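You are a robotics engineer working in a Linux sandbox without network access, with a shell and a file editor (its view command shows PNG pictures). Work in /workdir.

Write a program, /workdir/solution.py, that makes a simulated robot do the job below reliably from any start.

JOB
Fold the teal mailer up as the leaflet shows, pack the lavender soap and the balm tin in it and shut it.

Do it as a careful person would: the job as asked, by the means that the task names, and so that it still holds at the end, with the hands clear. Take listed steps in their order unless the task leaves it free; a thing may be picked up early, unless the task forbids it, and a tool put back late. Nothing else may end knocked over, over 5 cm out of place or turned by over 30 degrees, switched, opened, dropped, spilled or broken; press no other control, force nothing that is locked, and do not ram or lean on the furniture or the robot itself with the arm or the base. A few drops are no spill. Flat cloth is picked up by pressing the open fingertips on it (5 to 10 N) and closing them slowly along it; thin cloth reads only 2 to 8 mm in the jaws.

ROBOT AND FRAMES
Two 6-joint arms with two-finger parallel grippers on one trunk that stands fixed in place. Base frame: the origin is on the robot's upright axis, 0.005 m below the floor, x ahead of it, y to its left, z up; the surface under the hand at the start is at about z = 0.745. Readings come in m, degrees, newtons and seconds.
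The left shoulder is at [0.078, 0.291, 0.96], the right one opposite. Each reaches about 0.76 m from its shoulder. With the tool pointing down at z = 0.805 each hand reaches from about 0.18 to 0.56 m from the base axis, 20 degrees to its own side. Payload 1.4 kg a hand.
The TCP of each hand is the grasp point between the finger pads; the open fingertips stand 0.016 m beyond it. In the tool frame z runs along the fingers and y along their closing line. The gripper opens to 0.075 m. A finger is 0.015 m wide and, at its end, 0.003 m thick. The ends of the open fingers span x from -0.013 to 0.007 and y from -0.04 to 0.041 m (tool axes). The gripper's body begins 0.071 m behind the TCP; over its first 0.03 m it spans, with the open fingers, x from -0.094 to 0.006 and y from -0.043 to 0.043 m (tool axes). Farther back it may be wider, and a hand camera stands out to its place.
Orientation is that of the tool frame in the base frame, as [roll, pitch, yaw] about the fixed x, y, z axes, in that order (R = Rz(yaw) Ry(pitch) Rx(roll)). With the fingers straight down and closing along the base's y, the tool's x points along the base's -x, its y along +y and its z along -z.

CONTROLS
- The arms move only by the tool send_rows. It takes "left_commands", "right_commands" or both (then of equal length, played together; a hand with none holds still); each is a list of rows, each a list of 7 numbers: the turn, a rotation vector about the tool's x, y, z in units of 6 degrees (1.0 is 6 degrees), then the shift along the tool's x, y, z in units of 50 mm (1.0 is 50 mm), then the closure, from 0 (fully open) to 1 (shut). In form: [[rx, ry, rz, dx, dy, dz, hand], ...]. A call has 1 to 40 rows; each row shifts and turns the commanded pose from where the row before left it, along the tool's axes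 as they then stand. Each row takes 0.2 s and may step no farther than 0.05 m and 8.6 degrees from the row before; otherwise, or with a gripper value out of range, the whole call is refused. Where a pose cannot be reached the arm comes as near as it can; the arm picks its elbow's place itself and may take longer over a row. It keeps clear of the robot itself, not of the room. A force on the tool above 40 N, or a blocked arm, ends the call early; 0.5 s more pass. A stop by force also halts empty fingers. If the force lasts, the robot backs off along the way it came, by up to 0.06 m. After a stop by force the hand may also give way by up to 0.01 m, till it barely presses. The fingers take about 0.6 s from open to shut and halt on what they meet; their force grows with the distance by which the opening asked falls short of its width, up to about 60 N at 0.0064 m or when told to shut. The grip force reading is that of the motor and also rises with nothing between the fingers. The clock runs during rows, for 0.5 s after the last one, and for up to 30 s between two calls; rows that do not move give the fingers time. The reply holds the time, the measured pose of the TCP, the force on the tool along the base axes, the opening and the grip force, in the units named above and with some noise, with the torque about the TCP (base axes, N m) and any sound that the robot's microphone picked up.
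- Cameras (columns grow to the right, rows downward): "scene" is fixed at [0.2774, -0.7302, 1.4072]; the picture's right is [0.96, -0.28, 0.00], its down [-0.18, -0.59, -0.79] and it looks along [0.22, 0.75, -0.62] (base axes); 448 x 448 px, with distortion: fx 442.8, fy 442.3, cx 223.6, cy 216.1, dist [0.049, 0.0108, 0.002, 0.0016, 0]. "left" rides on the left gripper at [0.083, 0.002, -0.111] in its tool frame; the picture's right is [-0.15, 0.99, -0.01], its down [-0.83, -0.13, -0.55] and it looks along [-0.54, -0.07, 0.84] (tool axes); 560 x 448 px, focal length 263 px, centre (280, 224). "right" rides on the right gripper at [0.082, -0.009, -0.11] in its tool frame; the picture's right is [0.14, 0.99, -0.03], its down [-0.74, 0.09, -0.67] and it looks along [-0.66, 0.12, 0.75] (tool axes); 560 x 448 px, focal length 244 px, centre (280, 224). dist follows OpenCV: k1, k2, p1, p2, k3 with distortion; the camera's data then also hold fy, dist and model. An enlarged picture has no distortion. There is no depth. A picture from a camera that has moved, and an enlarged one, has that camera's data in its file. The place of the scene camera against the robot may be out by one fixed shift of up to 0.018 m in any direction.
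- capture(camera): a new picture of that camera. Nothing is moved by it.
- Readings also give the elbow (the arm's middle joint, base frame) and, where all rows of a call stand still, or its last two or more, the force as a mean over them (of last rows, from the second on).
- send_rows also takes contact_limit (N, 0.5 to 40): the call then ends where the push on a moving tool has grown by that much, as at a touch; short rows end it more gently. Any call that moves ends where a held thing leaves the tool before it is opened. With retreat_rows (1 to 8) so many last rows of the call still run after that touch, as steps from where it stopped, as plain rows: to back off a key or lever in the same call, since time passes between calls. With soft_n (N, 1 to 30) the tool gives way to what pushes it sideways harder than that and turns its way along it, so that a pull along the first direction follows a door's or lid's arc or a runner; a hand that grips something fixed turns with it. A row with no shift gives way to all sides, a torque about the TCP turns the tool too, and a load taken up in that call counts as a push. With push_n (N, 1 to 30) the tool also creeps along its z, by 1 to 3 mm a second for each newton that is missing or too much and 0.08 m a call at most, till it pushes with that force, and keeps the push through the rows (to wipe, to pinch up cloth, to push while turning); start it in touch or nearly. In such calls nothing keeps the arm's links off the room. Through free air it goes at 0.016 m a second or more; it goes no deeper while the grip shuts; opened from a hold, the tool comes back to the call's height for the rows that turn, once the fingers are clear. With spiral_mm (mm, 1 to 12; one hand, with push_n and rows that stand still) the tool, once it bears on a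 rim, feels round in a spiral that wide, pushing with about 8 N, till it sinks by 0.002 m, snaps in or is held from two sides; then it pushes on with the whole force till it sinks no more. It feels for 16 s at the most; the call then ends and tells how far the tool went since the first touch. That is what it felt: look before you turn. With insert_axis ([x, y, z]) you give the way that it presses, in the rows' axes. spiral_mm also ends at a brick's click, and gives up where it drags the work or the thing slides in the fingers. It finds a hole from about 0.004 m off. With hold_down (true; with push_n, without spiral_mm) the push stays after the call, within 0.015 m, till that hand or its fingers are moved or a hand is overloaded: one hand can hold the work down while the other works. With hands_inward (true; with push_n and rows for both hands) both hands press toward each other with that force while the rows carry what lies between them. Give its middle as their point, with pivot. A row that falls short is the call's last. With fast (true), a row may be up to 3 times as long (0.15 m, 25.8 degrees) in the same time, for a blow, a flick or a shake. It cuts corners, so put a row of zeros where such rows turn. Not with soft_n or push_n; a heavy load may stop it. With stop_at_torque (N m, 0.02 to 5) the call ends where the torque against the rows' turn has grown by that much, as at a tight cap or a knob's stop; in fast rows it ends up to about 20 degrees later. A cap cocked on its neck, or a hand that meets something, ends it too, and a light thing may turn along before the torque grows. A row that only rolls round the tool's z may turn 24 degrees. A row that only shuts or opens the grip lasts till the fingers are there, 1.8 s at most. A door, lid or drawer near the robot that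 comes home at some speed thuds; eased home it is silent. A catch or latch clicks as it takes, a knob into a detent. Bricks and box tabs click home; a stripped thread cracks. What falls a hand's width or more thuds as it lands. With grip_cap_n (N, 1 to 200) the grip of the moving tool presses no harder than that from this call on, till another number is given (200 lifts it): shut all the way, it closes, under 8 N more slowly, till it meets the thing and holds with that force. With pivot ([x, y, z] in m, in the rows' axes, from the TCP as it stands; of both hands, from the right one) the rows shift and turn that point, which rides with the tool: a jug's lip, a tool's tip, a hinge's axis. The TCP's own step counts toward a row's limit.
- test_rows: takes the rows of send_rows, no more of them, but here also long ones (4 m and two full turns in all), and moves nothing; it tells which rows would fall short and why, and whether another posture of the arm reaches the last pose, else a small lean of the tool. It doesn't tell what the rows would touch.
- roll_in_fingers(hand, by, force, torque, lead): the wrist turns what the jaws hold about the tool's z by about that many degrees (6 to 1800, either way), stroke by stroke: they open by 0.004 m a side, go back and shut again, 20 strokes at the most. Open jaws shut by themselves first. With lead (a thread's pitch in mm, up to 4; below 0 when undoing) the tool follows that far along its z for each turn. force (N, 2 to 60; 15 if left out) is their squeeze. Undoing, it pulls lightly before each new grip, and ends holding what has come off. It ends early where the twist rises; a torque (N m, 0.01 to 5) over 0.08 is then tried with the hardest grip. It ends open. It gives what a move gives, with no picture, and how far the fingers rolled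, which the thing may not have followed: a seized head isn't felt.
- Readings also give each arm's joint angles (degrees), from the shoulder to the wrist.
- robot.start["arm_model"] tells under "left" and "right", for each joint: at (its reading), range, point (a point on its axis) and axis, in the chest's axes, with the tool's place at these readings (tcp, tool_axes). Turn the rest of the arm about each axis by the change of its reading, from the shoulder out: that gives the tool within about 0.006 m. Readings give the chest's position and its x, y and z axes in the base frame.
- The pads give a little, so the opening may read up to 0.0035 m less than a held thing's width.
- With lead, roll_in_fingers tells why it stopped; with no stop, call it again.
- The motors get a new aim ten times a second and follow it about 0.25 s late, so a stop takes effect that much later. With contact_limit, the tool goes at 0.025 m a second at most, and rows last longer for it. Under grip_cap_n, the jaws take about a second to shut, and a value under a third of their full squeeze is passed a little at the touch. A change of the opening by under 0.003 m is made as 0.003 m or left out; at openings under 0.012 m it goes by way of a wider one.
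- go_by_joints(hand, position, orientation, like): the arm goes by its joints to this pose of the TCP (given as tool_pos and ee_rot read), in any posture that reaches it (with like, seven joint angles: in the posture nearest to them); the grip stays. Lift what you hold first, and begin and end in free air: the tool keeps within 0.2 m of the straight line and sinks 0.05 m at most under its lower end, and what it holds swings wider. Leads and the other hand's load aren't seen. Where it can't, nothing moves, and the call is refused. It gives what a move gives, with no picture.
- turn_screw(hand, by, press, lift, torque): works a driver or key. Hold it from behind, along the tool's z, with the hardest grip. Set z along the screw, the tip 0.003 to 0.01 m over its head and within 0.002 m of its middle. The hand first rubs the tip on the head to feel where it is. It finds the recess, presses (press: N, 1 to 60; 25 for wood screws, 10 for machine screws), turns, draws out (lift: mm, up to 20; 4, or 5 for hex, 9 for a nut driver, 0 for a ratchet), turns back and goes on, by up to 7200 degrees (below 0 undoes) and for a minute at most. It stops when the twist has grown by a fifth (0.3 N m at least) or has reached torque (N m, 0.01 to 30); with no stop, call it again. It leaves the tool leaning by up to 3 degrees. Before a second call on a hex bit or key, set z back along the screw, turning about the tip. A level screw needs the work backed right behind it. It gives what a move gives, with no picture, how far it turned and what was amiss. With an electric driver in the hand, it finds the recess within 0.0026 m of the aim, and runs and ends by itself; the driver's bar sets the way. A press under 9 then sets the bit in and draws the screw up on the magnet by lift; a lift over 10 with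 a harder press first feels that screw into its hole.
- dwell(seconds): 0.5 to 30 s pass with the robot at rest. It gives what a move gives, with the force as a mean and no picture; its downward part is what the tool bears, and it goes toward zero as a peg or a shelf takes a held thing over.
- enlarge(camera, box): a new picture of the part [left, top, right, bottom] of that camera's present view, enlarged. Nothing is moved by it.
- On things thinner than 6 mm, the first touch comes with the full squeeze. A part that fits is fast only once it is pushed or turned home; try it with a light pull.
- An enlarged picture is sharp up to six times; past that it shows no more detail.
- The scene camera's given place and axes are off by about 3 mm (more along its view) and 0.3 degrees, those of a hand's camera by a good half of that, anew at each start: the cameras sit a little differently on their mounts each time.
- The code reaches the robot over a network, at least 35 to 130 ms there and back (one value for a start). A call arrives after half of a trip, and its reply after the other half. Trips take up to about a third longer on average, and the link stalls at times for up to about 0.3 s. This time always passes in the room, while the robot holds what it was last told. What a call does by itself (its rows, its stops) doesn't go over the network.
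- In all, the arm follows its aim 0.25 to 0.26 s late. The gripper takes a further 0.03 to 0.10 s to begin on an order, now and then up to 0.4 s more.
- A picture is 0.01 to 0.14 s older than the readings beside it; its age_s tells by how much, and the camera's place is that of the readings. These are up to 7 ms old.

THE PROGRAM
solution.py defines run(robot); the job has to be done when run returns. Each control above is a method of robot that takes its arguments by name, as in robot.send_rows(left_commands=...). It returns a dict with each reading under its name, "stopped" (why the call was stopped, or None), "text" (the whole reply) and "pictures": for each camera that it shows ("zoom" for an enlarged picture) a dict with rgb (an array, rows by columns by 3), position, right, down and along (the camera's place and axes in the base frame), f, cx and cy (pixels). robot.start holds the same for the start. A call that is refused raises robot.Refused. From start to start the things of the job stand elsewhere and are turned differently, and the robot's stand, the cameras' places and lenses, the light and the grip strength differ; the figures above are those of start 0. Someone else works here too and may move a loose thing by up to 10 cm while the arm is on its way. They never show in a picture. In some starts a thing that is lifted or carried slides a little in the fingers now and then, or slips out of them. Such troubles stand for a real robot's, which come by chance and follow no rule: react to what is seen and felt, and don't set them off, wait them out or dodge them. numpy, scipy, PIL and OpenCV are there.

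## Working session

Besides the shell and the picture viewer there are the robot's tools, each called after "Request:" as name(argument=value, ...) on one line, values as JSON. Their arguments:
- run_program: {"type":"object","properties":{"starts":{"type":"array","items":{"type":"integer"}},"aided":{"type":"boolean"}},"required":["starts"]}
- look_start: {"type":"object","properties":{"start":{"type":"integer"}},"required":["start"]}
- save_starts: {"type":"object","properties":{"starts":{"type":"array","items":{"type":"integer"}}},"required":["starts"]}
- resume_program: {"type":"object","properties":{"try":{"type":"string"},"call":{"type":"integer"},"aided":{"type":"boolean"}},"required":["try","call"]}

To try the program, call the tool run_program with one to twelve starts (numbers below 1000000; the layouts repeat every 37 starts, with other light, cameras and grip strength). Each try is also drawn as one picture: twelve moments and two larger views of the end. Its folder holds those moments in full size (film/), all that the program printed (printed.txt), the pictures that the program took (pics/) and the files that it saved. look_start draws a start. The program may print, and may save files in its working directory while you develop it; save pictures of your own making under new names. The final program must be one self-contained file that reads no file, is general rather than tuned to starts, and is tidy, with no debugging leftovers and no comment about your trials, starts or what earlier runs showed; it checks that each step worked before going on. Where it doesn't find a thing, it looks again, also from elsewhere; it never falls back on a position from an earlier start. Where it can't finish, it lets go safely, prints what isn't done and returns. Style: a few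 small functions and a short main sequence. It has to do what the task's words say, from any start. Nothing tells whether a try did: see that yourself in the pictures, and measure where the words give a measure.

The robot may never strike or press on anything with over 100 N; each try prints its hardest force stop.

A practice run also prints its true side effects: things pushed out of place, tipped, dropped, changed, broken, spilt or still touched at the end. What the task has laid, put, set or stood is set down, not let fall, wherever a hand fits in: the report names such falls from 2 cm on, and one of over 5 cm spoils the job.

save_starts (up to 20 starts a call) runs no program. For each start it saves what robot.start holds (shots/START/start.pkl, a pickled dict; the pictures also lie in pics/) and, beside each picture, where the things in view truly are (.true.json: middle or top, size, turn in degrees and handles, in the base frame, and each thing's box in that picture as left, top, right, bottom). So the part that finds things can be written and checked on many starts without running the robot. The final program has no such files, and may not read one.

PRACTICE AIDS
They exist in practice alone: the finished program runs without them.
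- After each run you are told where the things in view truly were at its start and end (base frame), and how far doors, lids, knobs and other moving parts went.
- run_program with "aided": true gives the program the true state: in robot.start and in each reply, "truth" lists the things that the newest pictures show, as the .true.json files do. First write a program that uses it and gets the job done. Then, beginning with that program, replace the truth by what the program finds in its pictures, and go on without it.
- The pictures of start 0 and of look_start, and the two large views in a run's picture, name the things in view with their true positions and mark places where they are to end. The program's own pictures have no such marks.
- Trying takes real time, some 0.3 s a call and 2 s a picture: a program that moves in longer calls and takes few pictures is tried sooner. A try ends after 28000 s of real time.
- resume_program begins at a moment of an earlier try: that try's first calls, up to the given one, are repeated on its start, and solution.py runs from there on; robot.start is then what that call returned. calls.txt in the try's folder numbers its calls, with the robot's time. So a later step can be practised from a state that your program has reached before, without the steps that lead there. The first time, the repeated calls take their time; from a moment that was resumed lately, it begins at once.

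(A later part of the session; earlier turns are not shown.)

```bash
cd /workdir && cat src/d_eyes.py
```

```text
# ---------------------------------------------------------------- seeing

class View:
    """A picture, the pose of its camera, and which of its pixels show the mailer or the table."""

    def __init__(self, picture, arm=None):
        self.arm, self.q, self.heading = (arm, arm.q, arm.heading) if arm else (None, None, None)
        self.f, self.middle = picture["f"], np.array([picture["cx"], picture["cy"]]) - 0.5
        axes = matrix(rotvec(np.column_stack([picture["right"], picture["down"], picture["along"]])))
        self.given = self.position, self.axes = np.array(picture["position"]), axes
        self.rgb = cv2.GaussianBlur(np.float32(picture["rgb"]), (0, 0), 0.7)
        red, green, blue = np.moveaxis(self.rgb, 2, 0)
        self.hue = green - red
        self.teal = (self.hue > 0.13 * (green + red + 15)) & (blue > red) & (blue - green < 1.2 * self.hue)
        self.wood = red - blue > 0.13 * (red + blue + 15)

    def place(self, errors):
        """Corrects the camera's pose by these errors; gives the twist that one unit of each stands for."""
        self.position, self.axes = self.given
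        twists = np.zeros((0, 6))
        if self.arm:
            terms = self.arm.error_terms(self.q, self.heading)
            tcp, frame = self.arm.forward(self.q)[:2]
            true_tcp, true_frame, points, axes = self.arm.forward(self.q + terms @ errors[6:])
            turn = true_frame @ frame.T
            self.position, self.axes = true_tcp + turn @ (self.position - tcp), turn @ self.axes
            twists = np.degrees(terms.T) @ turns(axes, points)
        self.nudge(errors[:6])
        return np.vstack([self.twists(), twists])

    def twists(self):
        return np.vstack([shifts(self.axes.T), turns(self.axes.T, self.position)])

    def nudge(self, by):
        """Shifts (mm) and turns (degrees) the camera along its own axes."""
        self.position, self.axes = self.position + self.axes @ by[:3] * MM, self.axes @ matrix(np.radians(by[3:]))

    def project(self, points):
        local = (points - self.position) @ self.axes
        depth = np.maximum(local[..., 2:], 0.01)
        return self.middle + self.f * local[..., :2] / depth, depth[..., 0]

    def on_level(self, pixels, z):
        rays = np.c_[(pixels - self.middle) / self.f, np.ones(len(pixels))] @ self.axes.T
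        return self.position + rays * (z - self.position[2]) / np.minimum(rays[:, 2:], -0.01)

    def silhouette(self, box):
        """The mailer's mask in this picture, and its rims on the faces that are turned to the camera."""
        axes, origins = (np.array(part) for part in zip(*map(box.frame, PANELS)))
        facing = np.sign(np.sum((self.position - origins) * axes[..., 2], 1))[RIM_PANEL, None]
        points = origins[RIM_PANEL] + np.einsum("nij,nj->ni", axes[RIM_PANEL], RIM_PLACE + facing * 1.5 * MM * Z)
        steps = np.einsum("nij,nj->ni", axes[RIM_PANEL], RIM_STEP)
        pixels, mask = np.int32(16 * self.project(points)[0]), np.zeros(self.teal.shape, np.uint8)
        for panel in range(len(PANELS)):
            cv2.fillPoly(mask, [pixels[RIM_PANEL == panel]], 1, shift=4)
        return mask, points + steps / 2, steps * facing

    def agreement(self, box):
        """The teal that the mailer's silhouette covers, less the table that it covers (cm2)."""
        inside = self.silhouette(box)[0] > 0
        pixel = self.project(box.centre)[1] / self.f * 100
        return (1.1 * self.teal[inside].sum() - 0.9 * self.wood[inside].sum() - 0.1 * inside.sum()) * pixel ** 2

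    def misses(self, box, reach):
        """How far (mm) the seen outline lies outside the mailer's: misses, weights, and their slopes."""
        mask, points, steps = self.silhouette(box)
        pixels, depth = self.project(points)
        across = (self.project(points + steps)[0] - pixels) @ [[0, 1], [-1, 0]]
        length, size = np.linalg.norm(across, axis=1), depth / self.f / MM
        across /= length[:, None] + 1e-9
        keep = (depth > 0.05) & (pixels > 4).all(1) & (pixels < np.array(mask.shape[::-1]) - 5).all(1)
        for out in (2, 2 + 2 / size[:, None], 2 + 4 / size[:, None]):
            keep &= sample(mask, pixels + out * across) == 0
        points, pixels, across, length, size = (a[keep] for a in (points, pixels, across, length, size))

        def along(image, offsets, order=0):
            return sample(image, pixels[:, None] + offsets[..., None] * across[:, None], order)

        stride = np.maximum(reach / size / 24, 0.25)
        teal = cv2.morphologyEx(np.uint8(self.teal), cv2.MORPH_CLOSE, np.ones((5, 5))) if reach > 12 else self.teal
        outward, inward = (along(teal, s * stride[:, None] * np.arange(24)) > 0 for s in (1, -1))
        miss = stride * (np.cumprod(outward, 1).sum(1) - np.cumprod(~inward, 1).sum(1))
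        hue = along(self.hue, miss[:, None] + np.arange(-2.5, 3), 1)
        contrast = hue[:, :1] - hue[:, -1:]
        miss += np.where(contrast[:, 0] > 8, np.clip((hue - hue[:, -1:]) / np.maximum(contrast, 8), 0, 1).sum(1) - 3, 0)
        on_table = along(self.wood, np.maximum(miss, 0)[:, None] + [2, 4]).any(1)
        weight = np.select([on_table, miss > 0], [1, 0.5], 0.3 * np.exp(-(miss * size / 2.5) ** 2))
        pull = np.c_[across, -np.sum(across * (pixels - self.middle), 1) / self.f] @ self.axes.T / MM
        wrench = np.hstack([pull, np.cross(points, pull)])
        return (miss * size, weight * length * size / 5, wrench @ box.twists().T * MOVES_WITH[RIM_PANEL[keep]],
                -wrench @ self.twists().T)


def sample(image, pixels, order=0):
    return map_coordinates(image, [pixels[..., 1], pixels[..., 0]], order=order)


# The mailer found, the information matrix, and how much of its outline (mm) was matched and missed.
Fit = namedtuple("Fit", "box information matched missed")


def fit(views, box, spread, start=0, scales=(20, 14, 10, 7, 5, 3.5, 2.5, 2, 1.5, 1.5)):
    """Fits the mailer's outline to the views. Spread tells how far off it and then each camera may be."""
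    count = MOVES_WITH.shape[1]
    change = np.zeros(len(spread))
    change[:count] = start
    poses = [(view.position, view.axes) for view in views]
    for scale in scales:
        information, pull, matched, missed = np.zeros((len(spread),) * 2), 0, 0, 0
        for number, view in enumerate(views):
            miss, weight, by_box, by_camera = view.misses(box.changed(change[:count]), 4 * scale)
            slopes = np.hstack([by_box, np.kron(np.eye(len(views))[number], by_camera)])
            matched, missed = matched + 5 * weight @ (abs(miss) < 2.5), missed + 5 * weight @ (abs(miss) >= 2.5)
            weighted = slopes.T * weight / (1 + (miss / scale) ** 2) / (2.5 * scale)
            information, pull = information + weighted @ slopes, pull + weighted @ miss
        prior = np.diag(np.maximum(spread, 1e-3) ** -2.0)
        change += np.linalg.solve(information + prior, pull - prior @ change)
        for view, pose, by in zip(views, poses, change[count:].reshape(-1, 6)):
            view.position, view.axes = pose
            view.nudge(by)
    return Fit(box.changed(change[:count]), information, matched, missed)


def search_blank(views, z, near=None):
    """The flat blank's place, roughly: where its outline covers the most teal and the least table."""
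    cell, half = 5 * MM, 62
    grid = np.dstack([*np.mgrid[-0.2:1:cell, -0.8:0.8:cell], np.full((240, 320), z)])
    evidence = sum(sample(np.float32(view.teal) - view.wood, view.project(grid)[0]) for view in views)
    centres, found = grid[half:-half, half:-half], []
    for yaw in near.yaw + np.arange(-12, 13, 3) if near else range(0, 360, 4):
        stencil = np.zeros((2 * half + 1,) * 2, np.float32)
        for panel in PANELS.values():
            cv2.fillPoly(stencil, [np.int32(panel[3] @ rot(Z, yaw)[1::-1, :2].T * MM / cell + half + 0.5)], 1)
        score = cv2.matchTemplate(evidence, stencil, cv2.TM_CCORR)
        if near:
            score -= np.sum((centres - near.centre) ** 2, 2) / 0.01 ** 2
        found.append((score.max(), yaw, centres.reshape(-1, 3)[score.argmax()]))
    _, yaw, centre = max(found, key=lambda entry: entry[0])
    return Mailer(centre, yaw)


Thing = namedtuple("Thing", "centre yaw")
HEIGHT = {"soap": 22 * MM, "tin": 18 * MM}


def sightings(view, name, floor):
    """Bright patches of the shape, size and colour of the soap's label or the tin's top."""
    red, green, blue = np.moveaxis(view.rgb, 2, 0)
    for image in (green, 1.5 * (green - blue) + 40 if name == "tin" else 400 * blue / (green + blue + 9) - 50):
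        for level in range(40, 250, 7):
            for contour in cv2.findContours(np.uint8(image > level), cv2.RETR_LIST, cv2.CHAIN_APPROX_NONE)[0]:
                area = -cv2.contourArea(contour, True)
                if area < 80 or area < 0.8 * cv2.contourArea(cv2.convexHull(contour)):
                    continue
                rim = cv2.convexHull(np.float32(view.on_level(contour[:, 0], floor + HEIGHT[name])[:, :2] / MM))
                centre, sides, yaw = cv2.minAreaRect(rim)
                (short, long), filled = sorted(sides), cv2.contourArea(rim) / (np.prod(sides) + 1)
                pixels = contour[:, 0] - contour[:, 0].mean(0)
                inside, beyond = (np.median([sample(c, contour[:, 0] + k * pixels) for c in (red, green, blue)], 1) + 5
                                  for k in (-0.15, 0.1))
                if name == "tin":
                    fits = 40 < short and long < min(62, 1.15 * short) and filled < 0.85 and inside[2] < 0.8 * min(inside[:2])
                else:
                    fits = (33 < short < 60 and 1.4 < long / short < 2.1 and filled > 0.86 and beyond[2] > 0.98 * beyond[1]
                            and beyond[0] > 0.85 * beyond[1])
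                if fits:
                    yield Thing(np.r_[np.array(centre) * MM, floor], yaw + 90 * (sides[0] < sides[1]))


def spot(view, name, floor):
    """The thing as this view shows it, or None."""
    things = [thing for thing in sightings(view, name, floor) if 0.1 < thing.centre[0] < 0.72 and abs(thing.centre[1]) < 0.7]
    alike = max(([b for b in things if np.linalg.norm(a.centre - b.centre) < 4 * MM] for a in things), key=len, default=[])
    return alike[len(alike) // 2] if len(alike) > 1 else None


class Eyes:
    """Keeps track of the mailer, and learns from the flat blank how far off the cameras and the arms are."""

    PARTS = {"scene": slice(0, 6), "left": slice(6, 26), "right": slice(26, 46)}
    HAND_SPREAD = [2, 2, 2, 0.2, 0.2, 0.2, 1, 1, 1, 2, 2, 2, 0.08, 0.04, 0.04, 0.2, 0.2, 0.3, 0.2, 0.3]

    def __init__(self, rig):
        self.rig, self.box = rig, Mailer([0.38, 0, 0.744], 0)
        self.things = dict.fromkeys(HEIGHT)
        self.overview = View(rig.robot.start["pictures"]["scene"])
        self.errors = np.r_[np.zeros(12), Arm.USUAL_ERRORS, np.zeros(6), Arm.USUAL_ERRORS]
        self.covariance = np.diag(np.square([10, 10, 10, 0.3, 0.3, 0.3] + 2 * self.HAND_SPREAD))

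    @property
    def floor(self):
        return self.box.centre[2] - 1.5 * MM

    def view(self, camera, centre=None, radius=None):
        """A new picture: of a hand's camera, or of the scene camera round that place."""
        if camera in SIDE:
            view = View(self.rig.robot.capture(camera=camera)["pictures"][camera], self.rig[camera])
        else:
            pixel, depth = self.overview.project(centre)
            half, size = self.overview.f * radius / depth, self.overview.teal.shape[::-1]
            part = np.clip([pixel - half, pixel + half], 0, size).astype(int).ravel().tolist()
            view = View(self.rig.robot.enlarge(camera=camera, box=part)["pictures"]["zoom"])
        view.place(self.errors[self.PARTS[camera]])
        return view

    def views(self, centre, radius):
        return [self.view(camera, centre, radius) for camera in self.PARTS]

    def calibrate(self, views):
        """Improves the errors' estimate by views of the flat blank."""
        blank, measured = self.box, []
        for view in views:
            found = fit([view], blank, np.r_[np.zeros(20), np.repeat([20, 4], 3)])
            if found.matched > 2 * found.missed + 150:
                jitter = np.diag(np.repeat([0.7, 0.13 if view.arm else 0.02], 3) ** 2)
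                weight = np.linalg.inv(np.linalg.inv(found.information[20:, 20:] + 1e-3 * np.eye(6)) + jitter)
                measured.append((view, blank.axes().T @ (view.position - blank.centre), blank.axes().T @ view.axes, weight))
        if any(sum(entry[0].arm is arm for entry in measured) < 2 for arm in self.rig.arms.values()):
            raise Failure("the blank is not seen well enough")
        prior, change = np.linalg.inv(block_diag(self.covariance, np.diag([900, 900, 100, 25]))), np.zeros(50)
        for tolerance in (100, 50, 25, 12, 6, 4, 4, 4):
            box = blank.changed(np.r_[change[46:], np.zeros(len(CREASES))])
            information, pull = prior, -prior @ change
            for view, position, axes, weight in measured:
                part, twists = self.PARTS[view.arm.name if view.arm else "scene"], np.zeros((50, 6))
                twists[part], twists[46:] = view.place(self.errors[part] + change[part]), -box.twists()[:4]
                slopes = np.linalg.solve(view.twists().T, twists.T)
                miss = np.r_[view.axes.T @ (box.at(*position / MM) - view.position) / MM,
                             np.degrees(rotvec(view.axes.T @ box.axes() @ axes))]
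                weighted = slopes.T @ weight / (1 + miss @ weight @ miss / tolerance ** 2)
                information, pull = information + weighted @ slopes, pull + weighted @ miss
            change += np.linalg.solve(information, pull)
        self.box, self.errors, self.covariance = box, self.errors + change[:46], np.linalg.inv(information)[:46, :46]
        for hand in SIDE:
            self.rig[hand].errors = self.errors[self.PARTS[hand]][6:]

    def doubt(self, view):
        """How far off (mm, degrees) a view's camera may still be."""
        holding = view.arm and (view.arm.load.any() or view.arm.opening > view.arm.gap + 1)
        return np.repeat([2, 1] if holding else [1, 0.25] if view.arm else [1, 0.02], 3)

    def look(self, expected):
        """Finds the mailer near the state that it is expected in."""
        moved, turned = np.linalg.norm(expected.centre - self.box.centre) / MM, abs(wrap(expected.yaw - self.box.yaw))
        bent = np.array([abs(expected.folds[crease] - self.box.folds[crease]) for crease in CREASES])
        spread = np.r_[[10 + moved / 5] * 2, 0, 4 + turned / 5, np.minimum(3 + bent / 2, 12)]
        views = self.views(expected.at(0, 30, 40), 0.33)
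        self.box = fit(views, expected, np.concatenate([spread, *map(self.doubt, views)])).box
        return self.box

    def find_blank(self):
        self.box = search_blank(self.views(self.box.centre, 0.55), self.box.centre[2])
        return self.box

    def notice(self, view, name):
        self.things[name] = spot(view, name, self.floor)
        return self.things[name]
```

```bash
cd /workdir && sed -n 1,330p src/e_ops.py
```

```text
# ---------------------------------------------------------------- steps

def reaching(arm, tip, gap=None, force=ZERO):
    """A waypoint with the fingers down, leaning out from the shoulder as far as the reach asks."""
    out = (tip - arm.points[0]) * [1, 1, 0]
    lean = np.clip((np.linalg.norm(out) - 0.34) / 0.3, 0, 0.65)
    return Way(tip, tool(lean * unit(out) - np.sqrt(1 - lean ** 2) * Z, -out), gap, force)


def back_off(way, distance):
    """The waypoint drawn back along its fingers (mm)."""
    return Way(way.tip - way.axes[:, 2] * distance * MM, way.axes, way.gap)


def raised(way, height):
    return Way(way.tip + height * MM * Z, way.axes, way.gap)


# Poses for looking: x, y toward the hand's side, height, the camera's heading, and the leans inward and ahead.
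INTO_BOX = (0.36, 0.03, 0.13, 90, 0, 0)
BLANK_OUTLOOKS = [(0.37, 0.22, 0.14, 180, 45, 0), (0.42, 0.12, 0.12, 170, 25, 15), (0.33, 0.15, 0.15, 120, 0, 0),
                  (0.42, 0.2, 0.16, 70, 25, 0), INTO_BOX, (0.32, 0.05, 0.14, 150, 0, 15),
                  (0.4, -0.02, 0.13, 200, 20, 20), (0.33, 0.06, 0.13, 190, -25, 15)]
SEARCH_OUTLOOKS = [(0.3, 0.33, 0.22, 180, 0, -10), (0.44, 0.45, 0.2, 200, 0, 0), (0.48, 0.25, 0.2, 130, 0, 10), INTO_BOX]
PACKING_LEAN = 30


def view_from(rig, eyes, hand, outlook):
    s, (x, y, height, heading, inward, ahead) = SIDE[hand], outlook
    axes = rot(X, -s * inward) @ rot(Y, -ahead) @ tool(-Z, rot(Z, s * heading) @ X)
    rig.swing(hand, Way(np.array([x, s * y, eyes.floor + height]), axes, 0))
    return eyes.view(hand)


def survey(rig, eyes, outlooks):
    """Finds the blank, and calibrates the arms on pictures of it."""
    box = eyes.find_blank()
    views = eyes.views(box.at(0, 80), 0.3)
    for hand in SIDE:
        views += [view_from(rig, eyes, hand, outlook) for outlook in outlooks]
        rig.swing(hand, parked(hand, box))
    eyes.calibrate(views)


def front_hand(box):
    return "left" if np.cos(np.radians(box.yaw)) < 0 else "right"


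def route(box):
    """The stages by which the blank gets to the middle, with its lid to one side."""
    turn = wrap(90 + SIDE[front_hand(box)] * 75 - box.yaw)
    stages = []
    for yaw in np.linspace(box.yaw, box.yaw + turn, int(abs(turn) / 55) + 2)[1:]:
        span = SPOTS @ rot(Z, yaw).T
        stages.append(Mailer(box.centre * Z + 0.365 * X - (span.max(0) + span.min(0)) / 2, yaw))
    return stages


def tracks(box, goal):
    """The ways of the blank's spots as it slides to the goal."""
    return np.array([box.centre + t * (goal.centre - box.centre) + SPOTS @ rot(Z, box.yaw + t * wrap(goal.yaw - box.yaw)).T
                     for t in np.linspace(0, 1, 9)])


def slide(rig, box, goal):
    """Drags the flat blank under a fingertip of each hand, set as far apart as they can be."""
    ways = tracks(box, goal)
    stray = np.maximum(np.abs(ways[..., 0] - 0.41).max(0) - 0.1, 0)
    paths = {}
    for hand, s in SIDE.items():
        tips = ways[:, np.argmax(s * ways[4, :, 1] - 5 * stray)]
        paths[hand] = [reaching(rig[hand], tip, 0, 4.5 * unit(ahead + 1e-6) - 8 * Z)
                       for tip, ahead in zip(tips, np.gradient(tips, axis=0))]
    rig.swing_both({hand: [raised(path[0], 90)] for hand, path in paths.items()})
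    rig.move_both({hand: [raised(path[0], height) for height in (12, 6, 0)] for hand, path in paths.items()})
    rig.move_both(paths, step=12)
    rig.move_both({hand: [raised(rig[hand].now, height) for height in (-4, 4, 60)] for hand in SIDE})
    rig.swing_both({hand: [parked(hand, box)] for hand in SIDE})


def line_up(rig, eyes):
    """Slides the blank to the middle, with its lid to one side."""
    for _ in range(6):
        box, goal = eyes.box, route(eyes.box)[0]
        if abs(wrap(goal.yaw - box.yaw)) < 7 and np.linalg.norm(goal.centre - box.centre) < 20 * MM:
            return
        slide(rig, box, goal)
        eyes.look(eyes.find_blank())
    raise Failure("the blank does not slide into place")


def hold_down(rig, hand, way):
    rig.swing(hand, raised(way, 110))
    rig.move(hand, raised(way, 10))
    rig.move(hand, raised(way, 0), way._replace(force=way.force * Z), step=4)


def let_go(rig, hand, height=110):
    rig.move(hand, *[raised(rig[hand].now, h) for h in (-3, 5, height)])


def pry(rig, hand, holder, crease, edge, angle, push):
    """Presses a fingertip against a flat flap's edge and lifts it about its crease."""
    out = unit(edge - crease)
    axis = np.cross(out, Z)
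    axes = tool(-Z, -np.sign(axis[0]) * axis)
    foot = edge - 1.5 * MM * Z
    beside = Way(foot + 7 * MM * out, axes, 0)
    rig.swing(hand, raised(beside, 70))
    rig.move(hand, raised(beside, 10), step=12)
    rig.settle(hand)
    rig.move(hand, beside, beside._replace(force=-Z), step=2)
    foot = foot - 0.32 * push * MM * out
    rig.move_both({hand: [Way(beside.tip - 4 * MM * out, force=-3 * out - Z), Way(foot, force=-push * out - Z)],
                   OTHER[hand]: [holder, holder._replace(force=holder.force + 0.4 * push * out)]}, step=1)
    arc = [Way(crease + rot(axis, a) @ (foot - crease), rot(axis, a / 3) @ axes, 0,
               push * rot(axis, a) @ (min(a / 30, 0.33) * Z - out)) for a in np.linspace(0, angle, 30)]
    rig.move(hand, *arc, step=3)
    tip = rig[hand].now.tip
    rig.move(hand, Way(tip), Way(tip + 30 * MM * unit(tip - crease)), step=10)


def face_grip(box, panel, s, x, y, z=0, gap=0, lean=0.36):
    """The jaws across a panel at the front or the lid's end, coming over its free edge from side s."""
    near = s * X
    return Way(box.at(x, y, z, panel), box.axes(panel) @ tool(-np.sign(y) * Y - lean * near, near), gap)


def raise_front(rig, eyes, hand):
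    box, s = eyes.box, SIDE[hand]
    x = -28 * s
    holder = Way(box.at(x, 0), box.axes() @ rot(X, -40) @ tool(-Z, s * X), 0, -26 * Z)
    hold_down(rig, OTHER[hand], holder)
    box = eyes.look(box)
    pry(rig, hand, holder, box.at(x, -56.5), box.at(x, -121.5), 45, 14)
    box = eyes.look(box.folded({"front": 12}))
    grip = face_grip(box.folded({"front": 30}), "front", s, x, -91, 8, 30)

    def lower_tip(y, z):
        return Way(box.at(x + 8 * s, y + 7.5, z + 13), grip.axes, 30)

    rig.move(hand, lower_tip(-150, 50), lower_tip(-135, 6))
    rig.settle(hand)
    rig.move(hand, lower_tip(-128, 2), lower_tip(-108, 2), lower_tip(-100, 16), grip, step=6)
    rig.jaws(hand, 0, grip_cap_n=40)
    let_go(rig, OTHER[hand])
    rig.swing(OTHER[hand], parked(OTHER[hand], box))
    rig.move(hand, *[face_grip(box.folded({"front": a}), "front", s, x, -91)._replace(force=-4 * Z)
                     for a in (*range(35, 156, 10), *range(140, 79, -20))])
    box = Mailer([0.365, 0.045 * s, box.centre[2]], 90 + 103 * s, {"front": 72})
    rig.move(hand, face_grip(box, "front", s, x, -91), step=10, turn=4)
    eyes.look(box)


def parked(hand, box):
    """Out of the other hand's way, with the camera on the working place."""
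    s = SIDE[hand]
    return Way(np.array([0.3, s * 0.28, box.centre[2] + 0.19]), tool([0.15, -0.4 * s, -1], s * Y - 0.6 * X), 0)


def raise_back(rig, eyes, hand):
    box, holder, s = eyes.box, OTHER[hand], -SIDE[hand]
    pry(rig, hand, rig[holder].aim._replace(force=-6 * Z), box.at(-25 * s, 121.4), box.at(-25 * s, 290.3), 50, 6)
    box = eyes.look(box.folded({"lid": 15}))

    def grip(back, lid, push=0, press=0, gap=0):
        bent = box.folded({"back": back, "lid": lid})
        way, force = face_grip(bent, "lid", s, 42 * s, 212, 0, gap, 0.9), box.axes() @ [0, -push, -press]
        return way._replace(force=force, torque=np.cross(bent.at(0, 121.4, 0, "back") - way.tip, force))

    start = grip(0, 25, gap=75)
    outside = start._replace(tip=start.tip + box.axes() @ [40 * s, 85, 0] * MM)
    rig.swing(hand, raised(outside, 40))
    rig.move(hand, raised(outside, 6), raised(start, 6), step=12)
    rig.move(hand, start._replace(gap=20))
    rig.jaws(hand, 0, grip_cap_n=50)
    stages = [(10, 20, 2, 0), (20, 15, 6, 0), (30, 10, 9, 0), (45, 5, 9, 1), (60, 0, 8, 1), (90, 0, 5, 1), (105, 0, 5, 2),
              (120, -8, 5, 3), (135, -20, 4, 5), (145, -34, 2, 8), (125, -15, 1, 3), (100, -5, 0, 1), (76, 10, 0, 0)]
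    ways = [grip(*stage) for stage in stages]
    stays = [face_grip(box.folded({"front": np.interp(back, [74, 110], [72, 52])}), "front", s, -28 * s, -91)
             ._replace(force=box.axes() @ [0, 0.4 * push * (back < 80), -3]) for back, _, push, _ in stages]
    rig.move_both({hand: ways, holder: stays}, step=10)
    release(rig, holder, box)
    eyes.look(box.folded({"back": 76, "lid": 10}))


def release(rig, hand, box):
    rig.jaws(hand, 40)
    rig.move(hand, back_off(rig[hand].aim, 100))
    rig.swing(hand, parked(hand, box))


def riding(way, box, panel):
    """Gives, for another state of the mailer, the waypoint of a hand that holds this panel so."""
    axes, origin = box.frame(panel)
    tip, held = axes.T @ (way.tip - origin), axes.T @ way.axes
    return lambda other: Way(other.at(*tip / MM, panel), other.axes(panel) @ held)


def loaded(way, force, point):
    """The waypoint with a force that acts through another point."""
    return way._replace(force=way.force + force, torque=way.torque + np.cross(point - way.tip, force))


def on_hinge(way, box, pull, press):
    """A waypoint of the hand on the lid that pulls the back wall's top forward and presses it down."""
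    return loaded(way, box.axes() @ [0, -pull, -press], box.at(0, 121.4, 0, "back"))


def take_lid(rig, eyes, hand):
    """Takes the lid over from the other hand."""
    box = eyes.box
    way = face_grip(box, "lid", -SIDE[hand], -54 * SIDE[hand], 212, 0, 45, 0.9)
    rig.swing(hand, back_off(way, 110))
    rig.move(hand, way, step=15)
    rig.jaws(hand, 0, grip_cap_n=50)
    rig.move(OTHER[hand], rig[OTHER[hand]].now)
    release(rig, OTHER[hand], box)


def square_up(rig, eyes, hand):
    """Carries the mailer by its lid to the working place."""
    upright = {"back": 84, "lid": 3}
    box = Mailer([0.385, 0, eyes.box.centre[2]], -90, {**eyes.box.folds, **upright})
    rig.move(hand, riding(rig[hand].now, eyes.box, "lid")(box), step=10, turn=4)
    box = eyes.look(box).folded(upright)
    way = riding(rig[hand].now, eyes.box, "lid")(box)
    rig.move(hand, way, on_hinge(way, box, 0, 4), step=5)
    return eyes.look(box)


def ear_push(box, wall, s, angle):
    """The fingertips on an ear's outer face, low enough not to push its wall over."""
    ear = (wall + " ear", s)
    first, last = {"front": [(-78, 42, 6, 16), (-75, 40, -8, 0)], "back": [(90, 32, 7, 0), (84, 42, 38, 9)]}[wall]
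    y, slope, swivel, tilt = np.add(first, np.subtract(last, first) * max(angle, 0) / 170)
    bent = box.folded({ear: angle, "front": np.interp(angle, [0, 15, 60, 150], [box.folds["front"], 80, 78, 66])})
    return Way(bent.at(s * (126 - angle / 40), y, -4, ear),
               box.axes() @ rot(X, tilt) @ rot(Z, -s * swivel) @ rot(Y, -s * slope) @ tool(-s * X, -Z), 0,
               np.interp(angle, [0, 15, 140, 170], [0, 2.3, 2.3, 3.5]) * bent.axes(ear) @ Z)


def fold_ears(rig, eyes, hand):
    box, s = eyes.box, -SIDE[hand]
    for wall in ("back", "front"):
        path = [ear_push(box, wall, s, angle) for angle in range(-20, 171, 10)]
        rig.swing(hand, path[0]._replace(tip=path[0].tip + box.axes() @ [50 * s, 0, 25] * MM))
        rig.move(hand, *path, path[-1], step=8)
        rig.move(hand, *[Way(*way[:2]) for way in path[-2:7:-2]])
        rig.shift(hand, box.axes() @ [80 * s, 0, 20] * MM)
        box = box.folded({(wall + " ear", s): 90})
    rig.swing(hand, parked(hand, box))
    eyes.look(box.folded({"front": 65}))


def palm_on(box, point, lean, gap=None, force=ZERO):
    """The jaws astride a side of the box, with the palm's edge bearing on that point."""
    axes = box.axes() @ rot(X, lean) @ tool(-Z, -Y)
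    return loaded(Way(point - axes @ Arm.PALM, axes, gap), force, point)


def bearing(way, press):
    return loaded(way, -press * Z, way.tip + way.axes @ Arm.PALM)


def creep(rig, hand, ways, point, shift):
    """Goes through the waypoints only till a point that rides with the hand has made this shift."""
    arm = rig[hand]
    lever = arm.now.axes.T @ (point - arm.now.tip)
    for way in ways:
        if (arm.now.tip + arm.now.axes @ lever - point - shift) @ shift < 0:
            rig.move(hand, way)


def clamp_ears(rig, eyes, hand):
    """Stands the front and the back wall upright, and holds them so by their two ears on one side."""
    box, s, holder = eyes.box, -SIDE[hand], OTHER[hand]
    lid, front = riding(rig[holder].now, box, "lid")(box.folded({"back": 91, "lid": -6})), box.folds["front"]

    def on_ear(angle, above=0, press=0, gap=None):
        bent = box.folded({"front": angle})
        return palm_on(box, bent.at(85 * s, -118, 15, "front") + above * MM * Z, 50, gap,
                       press * bent.axes("front") @ [0, 1, 0.3])

    rig.move(holder, on_hinge(lid, box, 0, 4), on_hinge(lid, box, 2, 12), step=4)
    rig.swing(hand, on_ear(80, 80, gap=26))
    rig.move(hand, on_ear(80, 25), on_ear(front, 10), step=12)
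    rig.settle(hand)
    rig.jaws(hand, 9)
    rig.move(hand, *[on_ear(front, 0, press) for press in (0, 3, 6)],
             *[on_ear(angle, 0, 9) for angle in np.linspace(front, 91, 8)], step=2)
    back = box.axes() @ Y
    rig.move_both({hand: [on_ear(91, 0, 12)] * 4, holder: [on_hinge(lid, box, 5, 12)] * 4})
    creep(rig, holder, [on_hinge(lid._replace(tip=lid.tip + k * MM * back), box, max(4 - k / 2, 0), max(10 - k, 4)) for k in range(20)], box.at(0, 121.4, 0, "back"), 11 * MM * back)
    creep(rig, hand, [on_ear(91 - k, 0, max(10 - k, 4)) for k in range(20)], box.at(85 * s, -41, 61), -5 * MM * back)
    rig.jaws(hand, 0, grip_cap_n=60)
    rig.move_both({hand: [bearing(rig[hand].now, 12)], holder: [rig[holder].now]})
    release(rig, holder, box)
    eyes.look(box.folded({"front": 88, "back": 88, "lid": 0}))


def side_way(box, s, out, height, tilt, gap, lean=45, press=0):
    """The jaws across a side wall, with the inner fingertip so far out from its foot and so high (mm)."""
    upright = box.axes() @ rot(Y, s * tilt)
    tip = box.at(s * (88.3 + out), 20, height) + upright @ X * s * gap / 2 * MM
    return Way(tip, upright @ rot(X, lean) @ tool(-Z, -Y), gap, -press * Z)


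def slip_under(rig, box, hand, lifted, lowered):
    """Slips a finger under a side while the other hand lifts the mailer."""
    s, holder = -SIDE[hand], OTHER[hand]
    rig.move(holder, lifted, step=10)
    rig.swing(hand, side_way(box, s, 170, 70, 50, 0, 25))
    rig.move(hand, side_way(box, s, 155, 7, 50, 0, 25))
    rig.settle(hand)
    rig.move(hand, side_way(box, s, 150, 5, 50, 0, 25), side_way(box, s, 115, 5, 50, 0, 25), step=8)
    rig.move(holder, lowered, step=10)


def roll_over(rig, box, hand):
    """Lifts a side with the finger under it, and rolls it up and over the ears."""
    s = -SIDE[hand]
    arc = [side_way(box, s, 113 * np.cos(np.radians(a)), 113 * np.sin(np.radians(a)), np.interp(a, [45, 85], [50, 25]), 0,
                    np.interp(a, [15, 45], [25, 45])) for a in range(15, 106, 10)]
    opening = [side_way(box, s, -29, 109, 25, gap) for gap in range(5, 76, 5)]
    rig.move(hand, *arc, *opening, step=10)
    rig.move(hand, *[side_way(box, s, *stage[:4], press=stage[4]) for stage in (
        (-42, 97, 25, 75, 2), (-50, 85, 25, 75, 3), (-53, 72, 25, 68, 3), (-53, 60, 22, 62, 3), (-51, 50, 18, 58, 3),
```

```bash
cd /workdir && sed -n 330,620p src/e_ops.py
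```

```text
        (-42, 97, 25, 75, 2), (-50, 85, 25, 75, 3), (-53, 72, 25, 68, 3), (-53, 60, 22, 62, 3), (-51, 50, 18, 58, 3),
        (-47, 40, 13, 52, 2.5), (-41, 30, 8, 45, 2))], step=4)


def pinch_side(rig, box, hand):
    """Squeezes the inner wall against the outer one, following the jaws as they shut."""
    gap = rig.jaws(hand, 0, grip_cap_n=60)
    for _ in range(15):
        if gap < 11:
            return
        rig.move(hand, *[side_way(box, -SIDE[hand], 1.5 - gap, 24, (gap - 9) / 5, gap, press=6)._replace(gap=0)] * 6, step=4)
        gap = rig[hand].opening
    raise Failure("an inner side wall does not roll down")


def press_ridge(rig, box, hand):
    """Presses the rolled wall down with the palm, the jaws guiding it, till its tabs click into their slots."""
    def on_ridge(press, above=0):
        return palm_on(box, box.at(-84 * SIDE[hand], -38, 67 + above), 45, None, -press * Z)

    for gap, press in ((9.7, 16), (9.4, 20), (9.7, 22), (9.1, 24)):
        rig.move(hand, rig[hand].now._replace(axes=on_ridge(0).axes))
        rig.jaws(hand, 13)
        rig.move(hand, on_ridge(0, 10), step=3)
        rig.jaws(hand, gap)
        rig.move(hand, *map(on_ridge, range(0, press + 1, 2)), step=1.5)
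        rig.wait(3)
        rig.move(hand, on_ridge(12))
        if rig.clicks:
            return rig.jaws(hand, 0)
        rig.move(hand, on_ridge(6), on_ridge(0))
    raise Failure("the tabs of a side wall do not click")


def leave_side(rig, box, hand):
    rig.move(hand, rig[hand].now)
    rig.jaws(hand, 26)
    rig.shift(hand, box.axes() @ [0, -25, 75] * MM)
    rig.swing(hand, parked(hand, box))


def latched(box, s):
    return box.folded({"front": 89, "back": 89, **{(name, s): 90 for name in ("front ear", "back ear", "outer", "top", "inner")}})


def fold_side(rig, eyes, hand):
    box, s, holder = eyes.box, -SIDE[hand], OTHER[hand]
    hold = riding(rig[holder].now, box, "base")
    rig.clicks = 0
    slip_under(rig, box, hand, bearing(hold(box.tipped(-90 * s * X, -s * Y, 6)), 12), bearing(hold(box), 12))
    roll_over(rig, box, hand)
    pinch_side(rig, box, hand)
    press_ridge(rig, box, hand)
    eyes.look(latched(box, s))


def find(rig, eyes, name):
    """Where a thing was seen last; if it is not known, the scene camera and then the hands search for it."""
    for y in (-0.3, 0.3):
        if not eyes.things[name]:
            eyes.notice(eyes.view("scene", np.array([0.4, y, eyes.floor]), 0.35), name)
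    for outlook in SEARCH_OUTLOOKS:
        for hand in SIDE:
            if not eyes.things[name]:
                eyes.notice(view_from(rig, eyes, hand, outlook), name)
                rig.swing(hand, parked(hand, eyes.box))
    if not eyes.things[name]:
        raise Failure(f"the {name} is not to be seen")
    return eyes.things[name]


def grasp(centre, heading, lean, gap=None):
    """The jaws round a thing that lies there, the hand leaning toward that heading."""
    return Way(centre + 8 * MM * Z, rot(Z, heading) @ rot(Y, lean) @ tool(-Z, X), gap)


def easiest_grasp(arm, name, thing):
    """The heading and the lean for taking a thing: square to it and as for packing, if the reach allows."""
    if name == "soap":
        options = [(thing.yaw + end + skew, abs(skew) / 4) for end in (0, 180) for skew in (0, 10, -10, 20, -20)]
    else:
        options = [(180 + skew, abs(skew) / 100) for skew in range(-120, 121, 20)]

    def ease(heading, cost, lean):
        way = grasp(thing.centre, heading, lean)
        return min(10, *(arm.margin(*raised(way, height)[:2]) for height in (0, 70))) - cost - abs(lean - PACKING_LEAN) / 10

    heading, _, lean = max(((*option, lean) for option in options for lean in (0, 15, 30, 45)), key=lambda entry: ease(*entry))
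    return heading, lean


def pick(rig, eyes, name):
    """Looks at a thing from close by and grips it; gives the hand and its lean."""
    for _ in range(6):
        thing = find(rig, eyes, name)
        hand = "left" if thing.centre[1] > 0 else "right"
        rig.swing(hand, raised(grasp(thing.centre, *easiest_grasp(rig[hand], name, thing), 75), 70))
        seen = eyes.notice(eyes.view(hand), name)
        if seen and np.linalg.norm(seen.centre - thing.centre) < 25 * MM:
            heading, lean = easiest_grasp(rig[hand], name, seen)
            way = grasp(seen.centre, heading, lean)
            rig.move(hand, raised(way, 30))
            rig.settle(hand, within=2)
            rig.move(hand, way, step=8)
            if rig[hand].now.tip[2] < way.tip[2] + 6 * MM and 38 < rig.jaws(hand, 0, grip_cap_n=25) < 62:
                return hand, lean
            rig.jaws(hand, 75)
            rig.move(hand, raised(way, 90))
        rig.swing(hand, parked(hand, eyes.box))
    raise Failure(f"the {name} cannot be gripped")


def holds(arm):
    return arm.opening > 35


def set_aside(rig, eyes, name, places):
    """Carries a thing, low over the table, to the one of these places that is on its side."""
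    for _ in range(4):
        hand, lean = pick(rig, eyes, name)
        width, way = rig[hand].opening, grasp(places[hand], 180, lean)
        rig.shift(hand, 18 * MM * Z, step=8)
        rig.move(hand, raised(way, 16), step=15)
        rig.move(hand, way, step=4)
        arrived = holds(rig[hand])
        rig.jaws(hand, min(width + 15, 75))
        rig.move(hand, raised(way, 70))
        eyes.notice(eyes.view(hand), name)
        rig.swing(hand, parked(hand, eyes.box))
        if arrived:
            return
    raise Failure(f"the {name} keeps slipping out of the fingers")


def room(place, box):
    """How far a place is from the blank's way to the middle, and from where the work is done."""
    stages = [box, *route(box)]
    swept = np.vstack([tracks(a, b).reshape(-1, 3) for a, b in zip(stages, stages[1:])])
    return min(np.linalg.norm(swept - place, axis=1).min() - 0.02, abs(place[1]) - 0.29)


def make_room(rig, eyes):
    """Sets the soap and the tin aside if they lie in the way."""
    places = {hand: max((np.array([x, s * y, eyes.floor]) for y in np.arange(0.38, 0.55, 0.02) for x in (0.47, 0.5, 0.44)),
                        key=lambda place: min(room(place, eyes.box), 0.07)) for hand, s in SIDE.items()}
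    for name in HEIGHT:
        if room(find(rig, eyes, name).centre, eyes.box) < 0.055:
            set_aside(rig, eyes, name, places)


def lay_in(rig, box, hand, s):
    """Lifts what the hand holds over the wall and sets it down in that half of the box; tells whether it got there."""
    width = rig[hand].opening
    x = s * min(57.5 - width / 2, 32)
    way = grasp(box.at(x, 7, 1.5), box.yaw - 90, PACKING_LEAN)
    beside, over = Way(box.at(-SIDE[hand] * 170, -35, 105), way.axes), Way(box.at(x, -35, 105))
    rig.shift(hand, 18 * MM * Z, step=8)
    for ways in ([beside], [over, Way(box.at(x, 4, 80))]):
        if holds(rig[hand]):
            rig.move(hand, *ways, step=20)
    arrived = False
    if holds(rig[hand]):
        rig.settle(hand)
        rig.move(hand, raised(way, 10), step=10)
        rig.move(hand, way, step=3)
        arrived = holds(rig[hand])
        rig.jaws(hand, width + 7)
        rig.move(hand, Way(box.at(x, -8, 75)), over, beside)
    return arrived


def pack(rig, eyes, name):
    """Puts a thing into the box, and again if it slips."""
    for _ in range(6):
        hand, lean = pick(rig, eyes, name)
        box = eyes.look(eyes.box)
        arrived = lay_in(rig, box, hand, -SIDE[hand])
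        thing = eyes.notice(view_from(rig, eyes, hand, INTO_BOX), name)
        rig.swing(hand, parked(hand, box))
        if arrived:
            return
    raise Failure(f"the {name} does not get into the box")


def wing_way(box, s, x, depth, gap=0, force=ZERO):
    """The jaws across the lid from its side, with the front fingertip so far before it (mm)."""
    return Way(box.at(s * x, 190, depth - gap / 2, "lid"), box.axes("lid") @ tool(-s * X - Y, Y), gap,
               box.axes("lid") @ force)


def pinch_wing(rig, box, hand):
    """Sweeps a wing in, and pinches it flat on the lid so that it stays folded."""
    s = -SIDE[hand]
    arc = [wing_way(box, s, *(77 * X + rot(Y, -a) @ [46, 0, -4])[::2], 0, 3.3 * np.clip(a / 15, 0, 1) * rot(Y, -s * a) @ Z)
           for a in range(-15, 136, 15)]
    rig.swing(hand, back_off(arc[0], 60))
    rig.move(hand, *arc, step=8)
    rig.move(hand, wing_way(box, s, 120, 36), wing_way(box, s, 120, 36, 44))
    rig.move(hand, wing_way(box, s, 80, 36, 44, -s * X), wing_way(box, s, 52, 36, 44, -s * X), step=8)
    rig.move(hand, *[wing_way(box, s, 52, gap - 3, gap) for gap in range(40, 7, -4)], grip_cap_n=60)
    rig.jaws(hand, 0)


def leave_wing(rig, box, hand):
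    s = -SIDE[hand]
    clear = wing_way(box, s, 115, 35, 40)
    rig.move(hand, *[wing_way(box, s, 44 + gap / 2, gap - 5, gap) for gap in range(12, 41, 4)], clear, step=10)
    rig.move(hand, back_off(clear, 60))


def turn_by_lid(rig, eyes, hand, yaw, lid):
    """Turns the box with the hand that holds its lid, and then holds it down."""
    goal = Mailer([0.395, 0, eyes.box.centre[2]], yaw, {**eyes.box.folds, "lid": lid})
    rig.move(hand, rig[hand].now, riding(rig[hand].now, eyes.box, "lid")(goal), step=8, turn=3)
    box = eyes.look(goal)
    rig.move(hand, on_hinge(rig[hand].now, box, 0, 8))
    return box


def fold_wings(rig, eyes):
    """Folds both wings; the right hand keeps its hold on the lid."""
    way = face_grip(eyes.box, "lid", -1, -48, 212, 0, 45, 0.9)
    rig.swing("left", back_off(way, 110))
    rig.move("left", way, step=15)
    rig.jaws("left", 0, grip_cap_n=50)
    eyes.look(eyes.box)
    box = turn_by_lid(rig, eyes, "left", -80, 4)
    pinch_wing(rig, box, "right")
    rig.move("left", rig["left"].now)
    release(rig, "left", box)
    eyes.look(box.folded({("wing", 1): 172}))
    box = turn_by_lid(rig, eyes, "right", -93, 4)
    pinch_wing(rig, box, "left")
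    leave_wing(rig, box, "left")
    rig.swing("left", parked("left", box))
    eyes.look(box.folded({("wing", -1): 95}))


def tuck_push(box, lid, tuck, reach, force):
    """The left fingertips on the tuck's outer face, so far from its crease (mm)."""
    bent = box.folded({"lid": lid, "tuck": tuck})
    axes = box.axes() @ rot(X, np.interp(lid + tuck, [90, 190], [-20, 30])) @ tool(X - Z, -X)
    return Way(bent.at(-5, 231.1 + reach, -4, "tuck"), axes, 0, force * bent.axes("tuck") @ Z)


def lid_push(box, angle, height=5, force=0, reach=84):
    return Way(box.folded({"lid": angle}).at(-5, 121.4 + reach, -height, "lid"), box.axes() @ tool(X - Z, -X), 0, -force * Z)


def tuck_in(rig, eyes):
    """Folds the tuck and lowers the lid till the tuck is behind the front wall."""
    box = turn_by_lid(rig, eyes, "right", -68, 4)
    grip = riding(rig["right"].aim, box, "lid")

    def hold(angle):
        return on_hinge(grip(box.folded({"lid": angle}))._replace(torque=0.2 * box.axes() @ X), box, 0, 8)

    rig.move("right", hold(20), hold(40), step=8)
    box = eyes.look(box.folded({"lid": 40}))
    grip = riding(rig["right"].now, box, "lid")
    stages = [(40, angle, 49, 4.5 * (angle > 0)) for angle in range(-15, 121, 15)]
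    stages += [(46, 124, 47, 4.5), (52, 122, 42, 4.5), (58, 120, 36, 4.5), (64, 114, 30, 4), (69, 106, 24, 2), (69, 80, 24, 0)]
    arc = [tuck_push(box, *stage) for stage in stages]
    rig.swing("left", back_off(arc[0], 80))
    rig.move("left", arc[0])
    rig.move_both({"left": arc, "right": [loaded(hold(stage[0]), -way.force, way.tip) for stage, way in zip(stages, arc)]},
                  step=7)
    rig.move("left", raised(arc[-1], 50), lid_push(box, 69, 30))
    eyes.look(box.folded({"lid": 69, "tuck": 104}))


def press_lid(rig, eyes):
    box = eyes.box
    lid = box.folds["lid"]
    rig.move("left", lid_push(box, lid, 25, 0, 15))
    rig.move("left", *[lid_push(box, lid, 5, force, 15) for force in (0, 5, 10)], step=5)
    way = rig["right"].now
    rig.move("right", *[Way(back_off(way, out).tip + (gap - 6) / 2 * MM * box.axes("lid") @ Z, way.axes, gap)
                        for out, gap in ((0, 6), (0, 14), (0, 14), (0, 14), (18, 20), (36, 25), (80, 25))], step=6)
    rig.swing("right", parked("right", box))
    box = eyes.look(box.folded({("wing", 1): 102}))
    rig.move("left", lid_push(box, lid, 5, 0, 15), lid_push(box, lid, 25, 0, 15), lid_push(box, lid, 25))
    rig.move("left", *[lid_push(box, angle, 5, 4) for angle in (80, 85, 90)],
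             *[lid_push(box, 90, 5, force) for force in (6, 9, 12, 12, 12, 12, 6, 0)], lid_push(box, 90, 25), step=5)
    rig.move("left", back_off(lid_push(box, 90, 25), 110))
    rig.swing("left", parked("left", box))
    eyes.look(box.folded({"lid": 90, "tuck": 90}))
```

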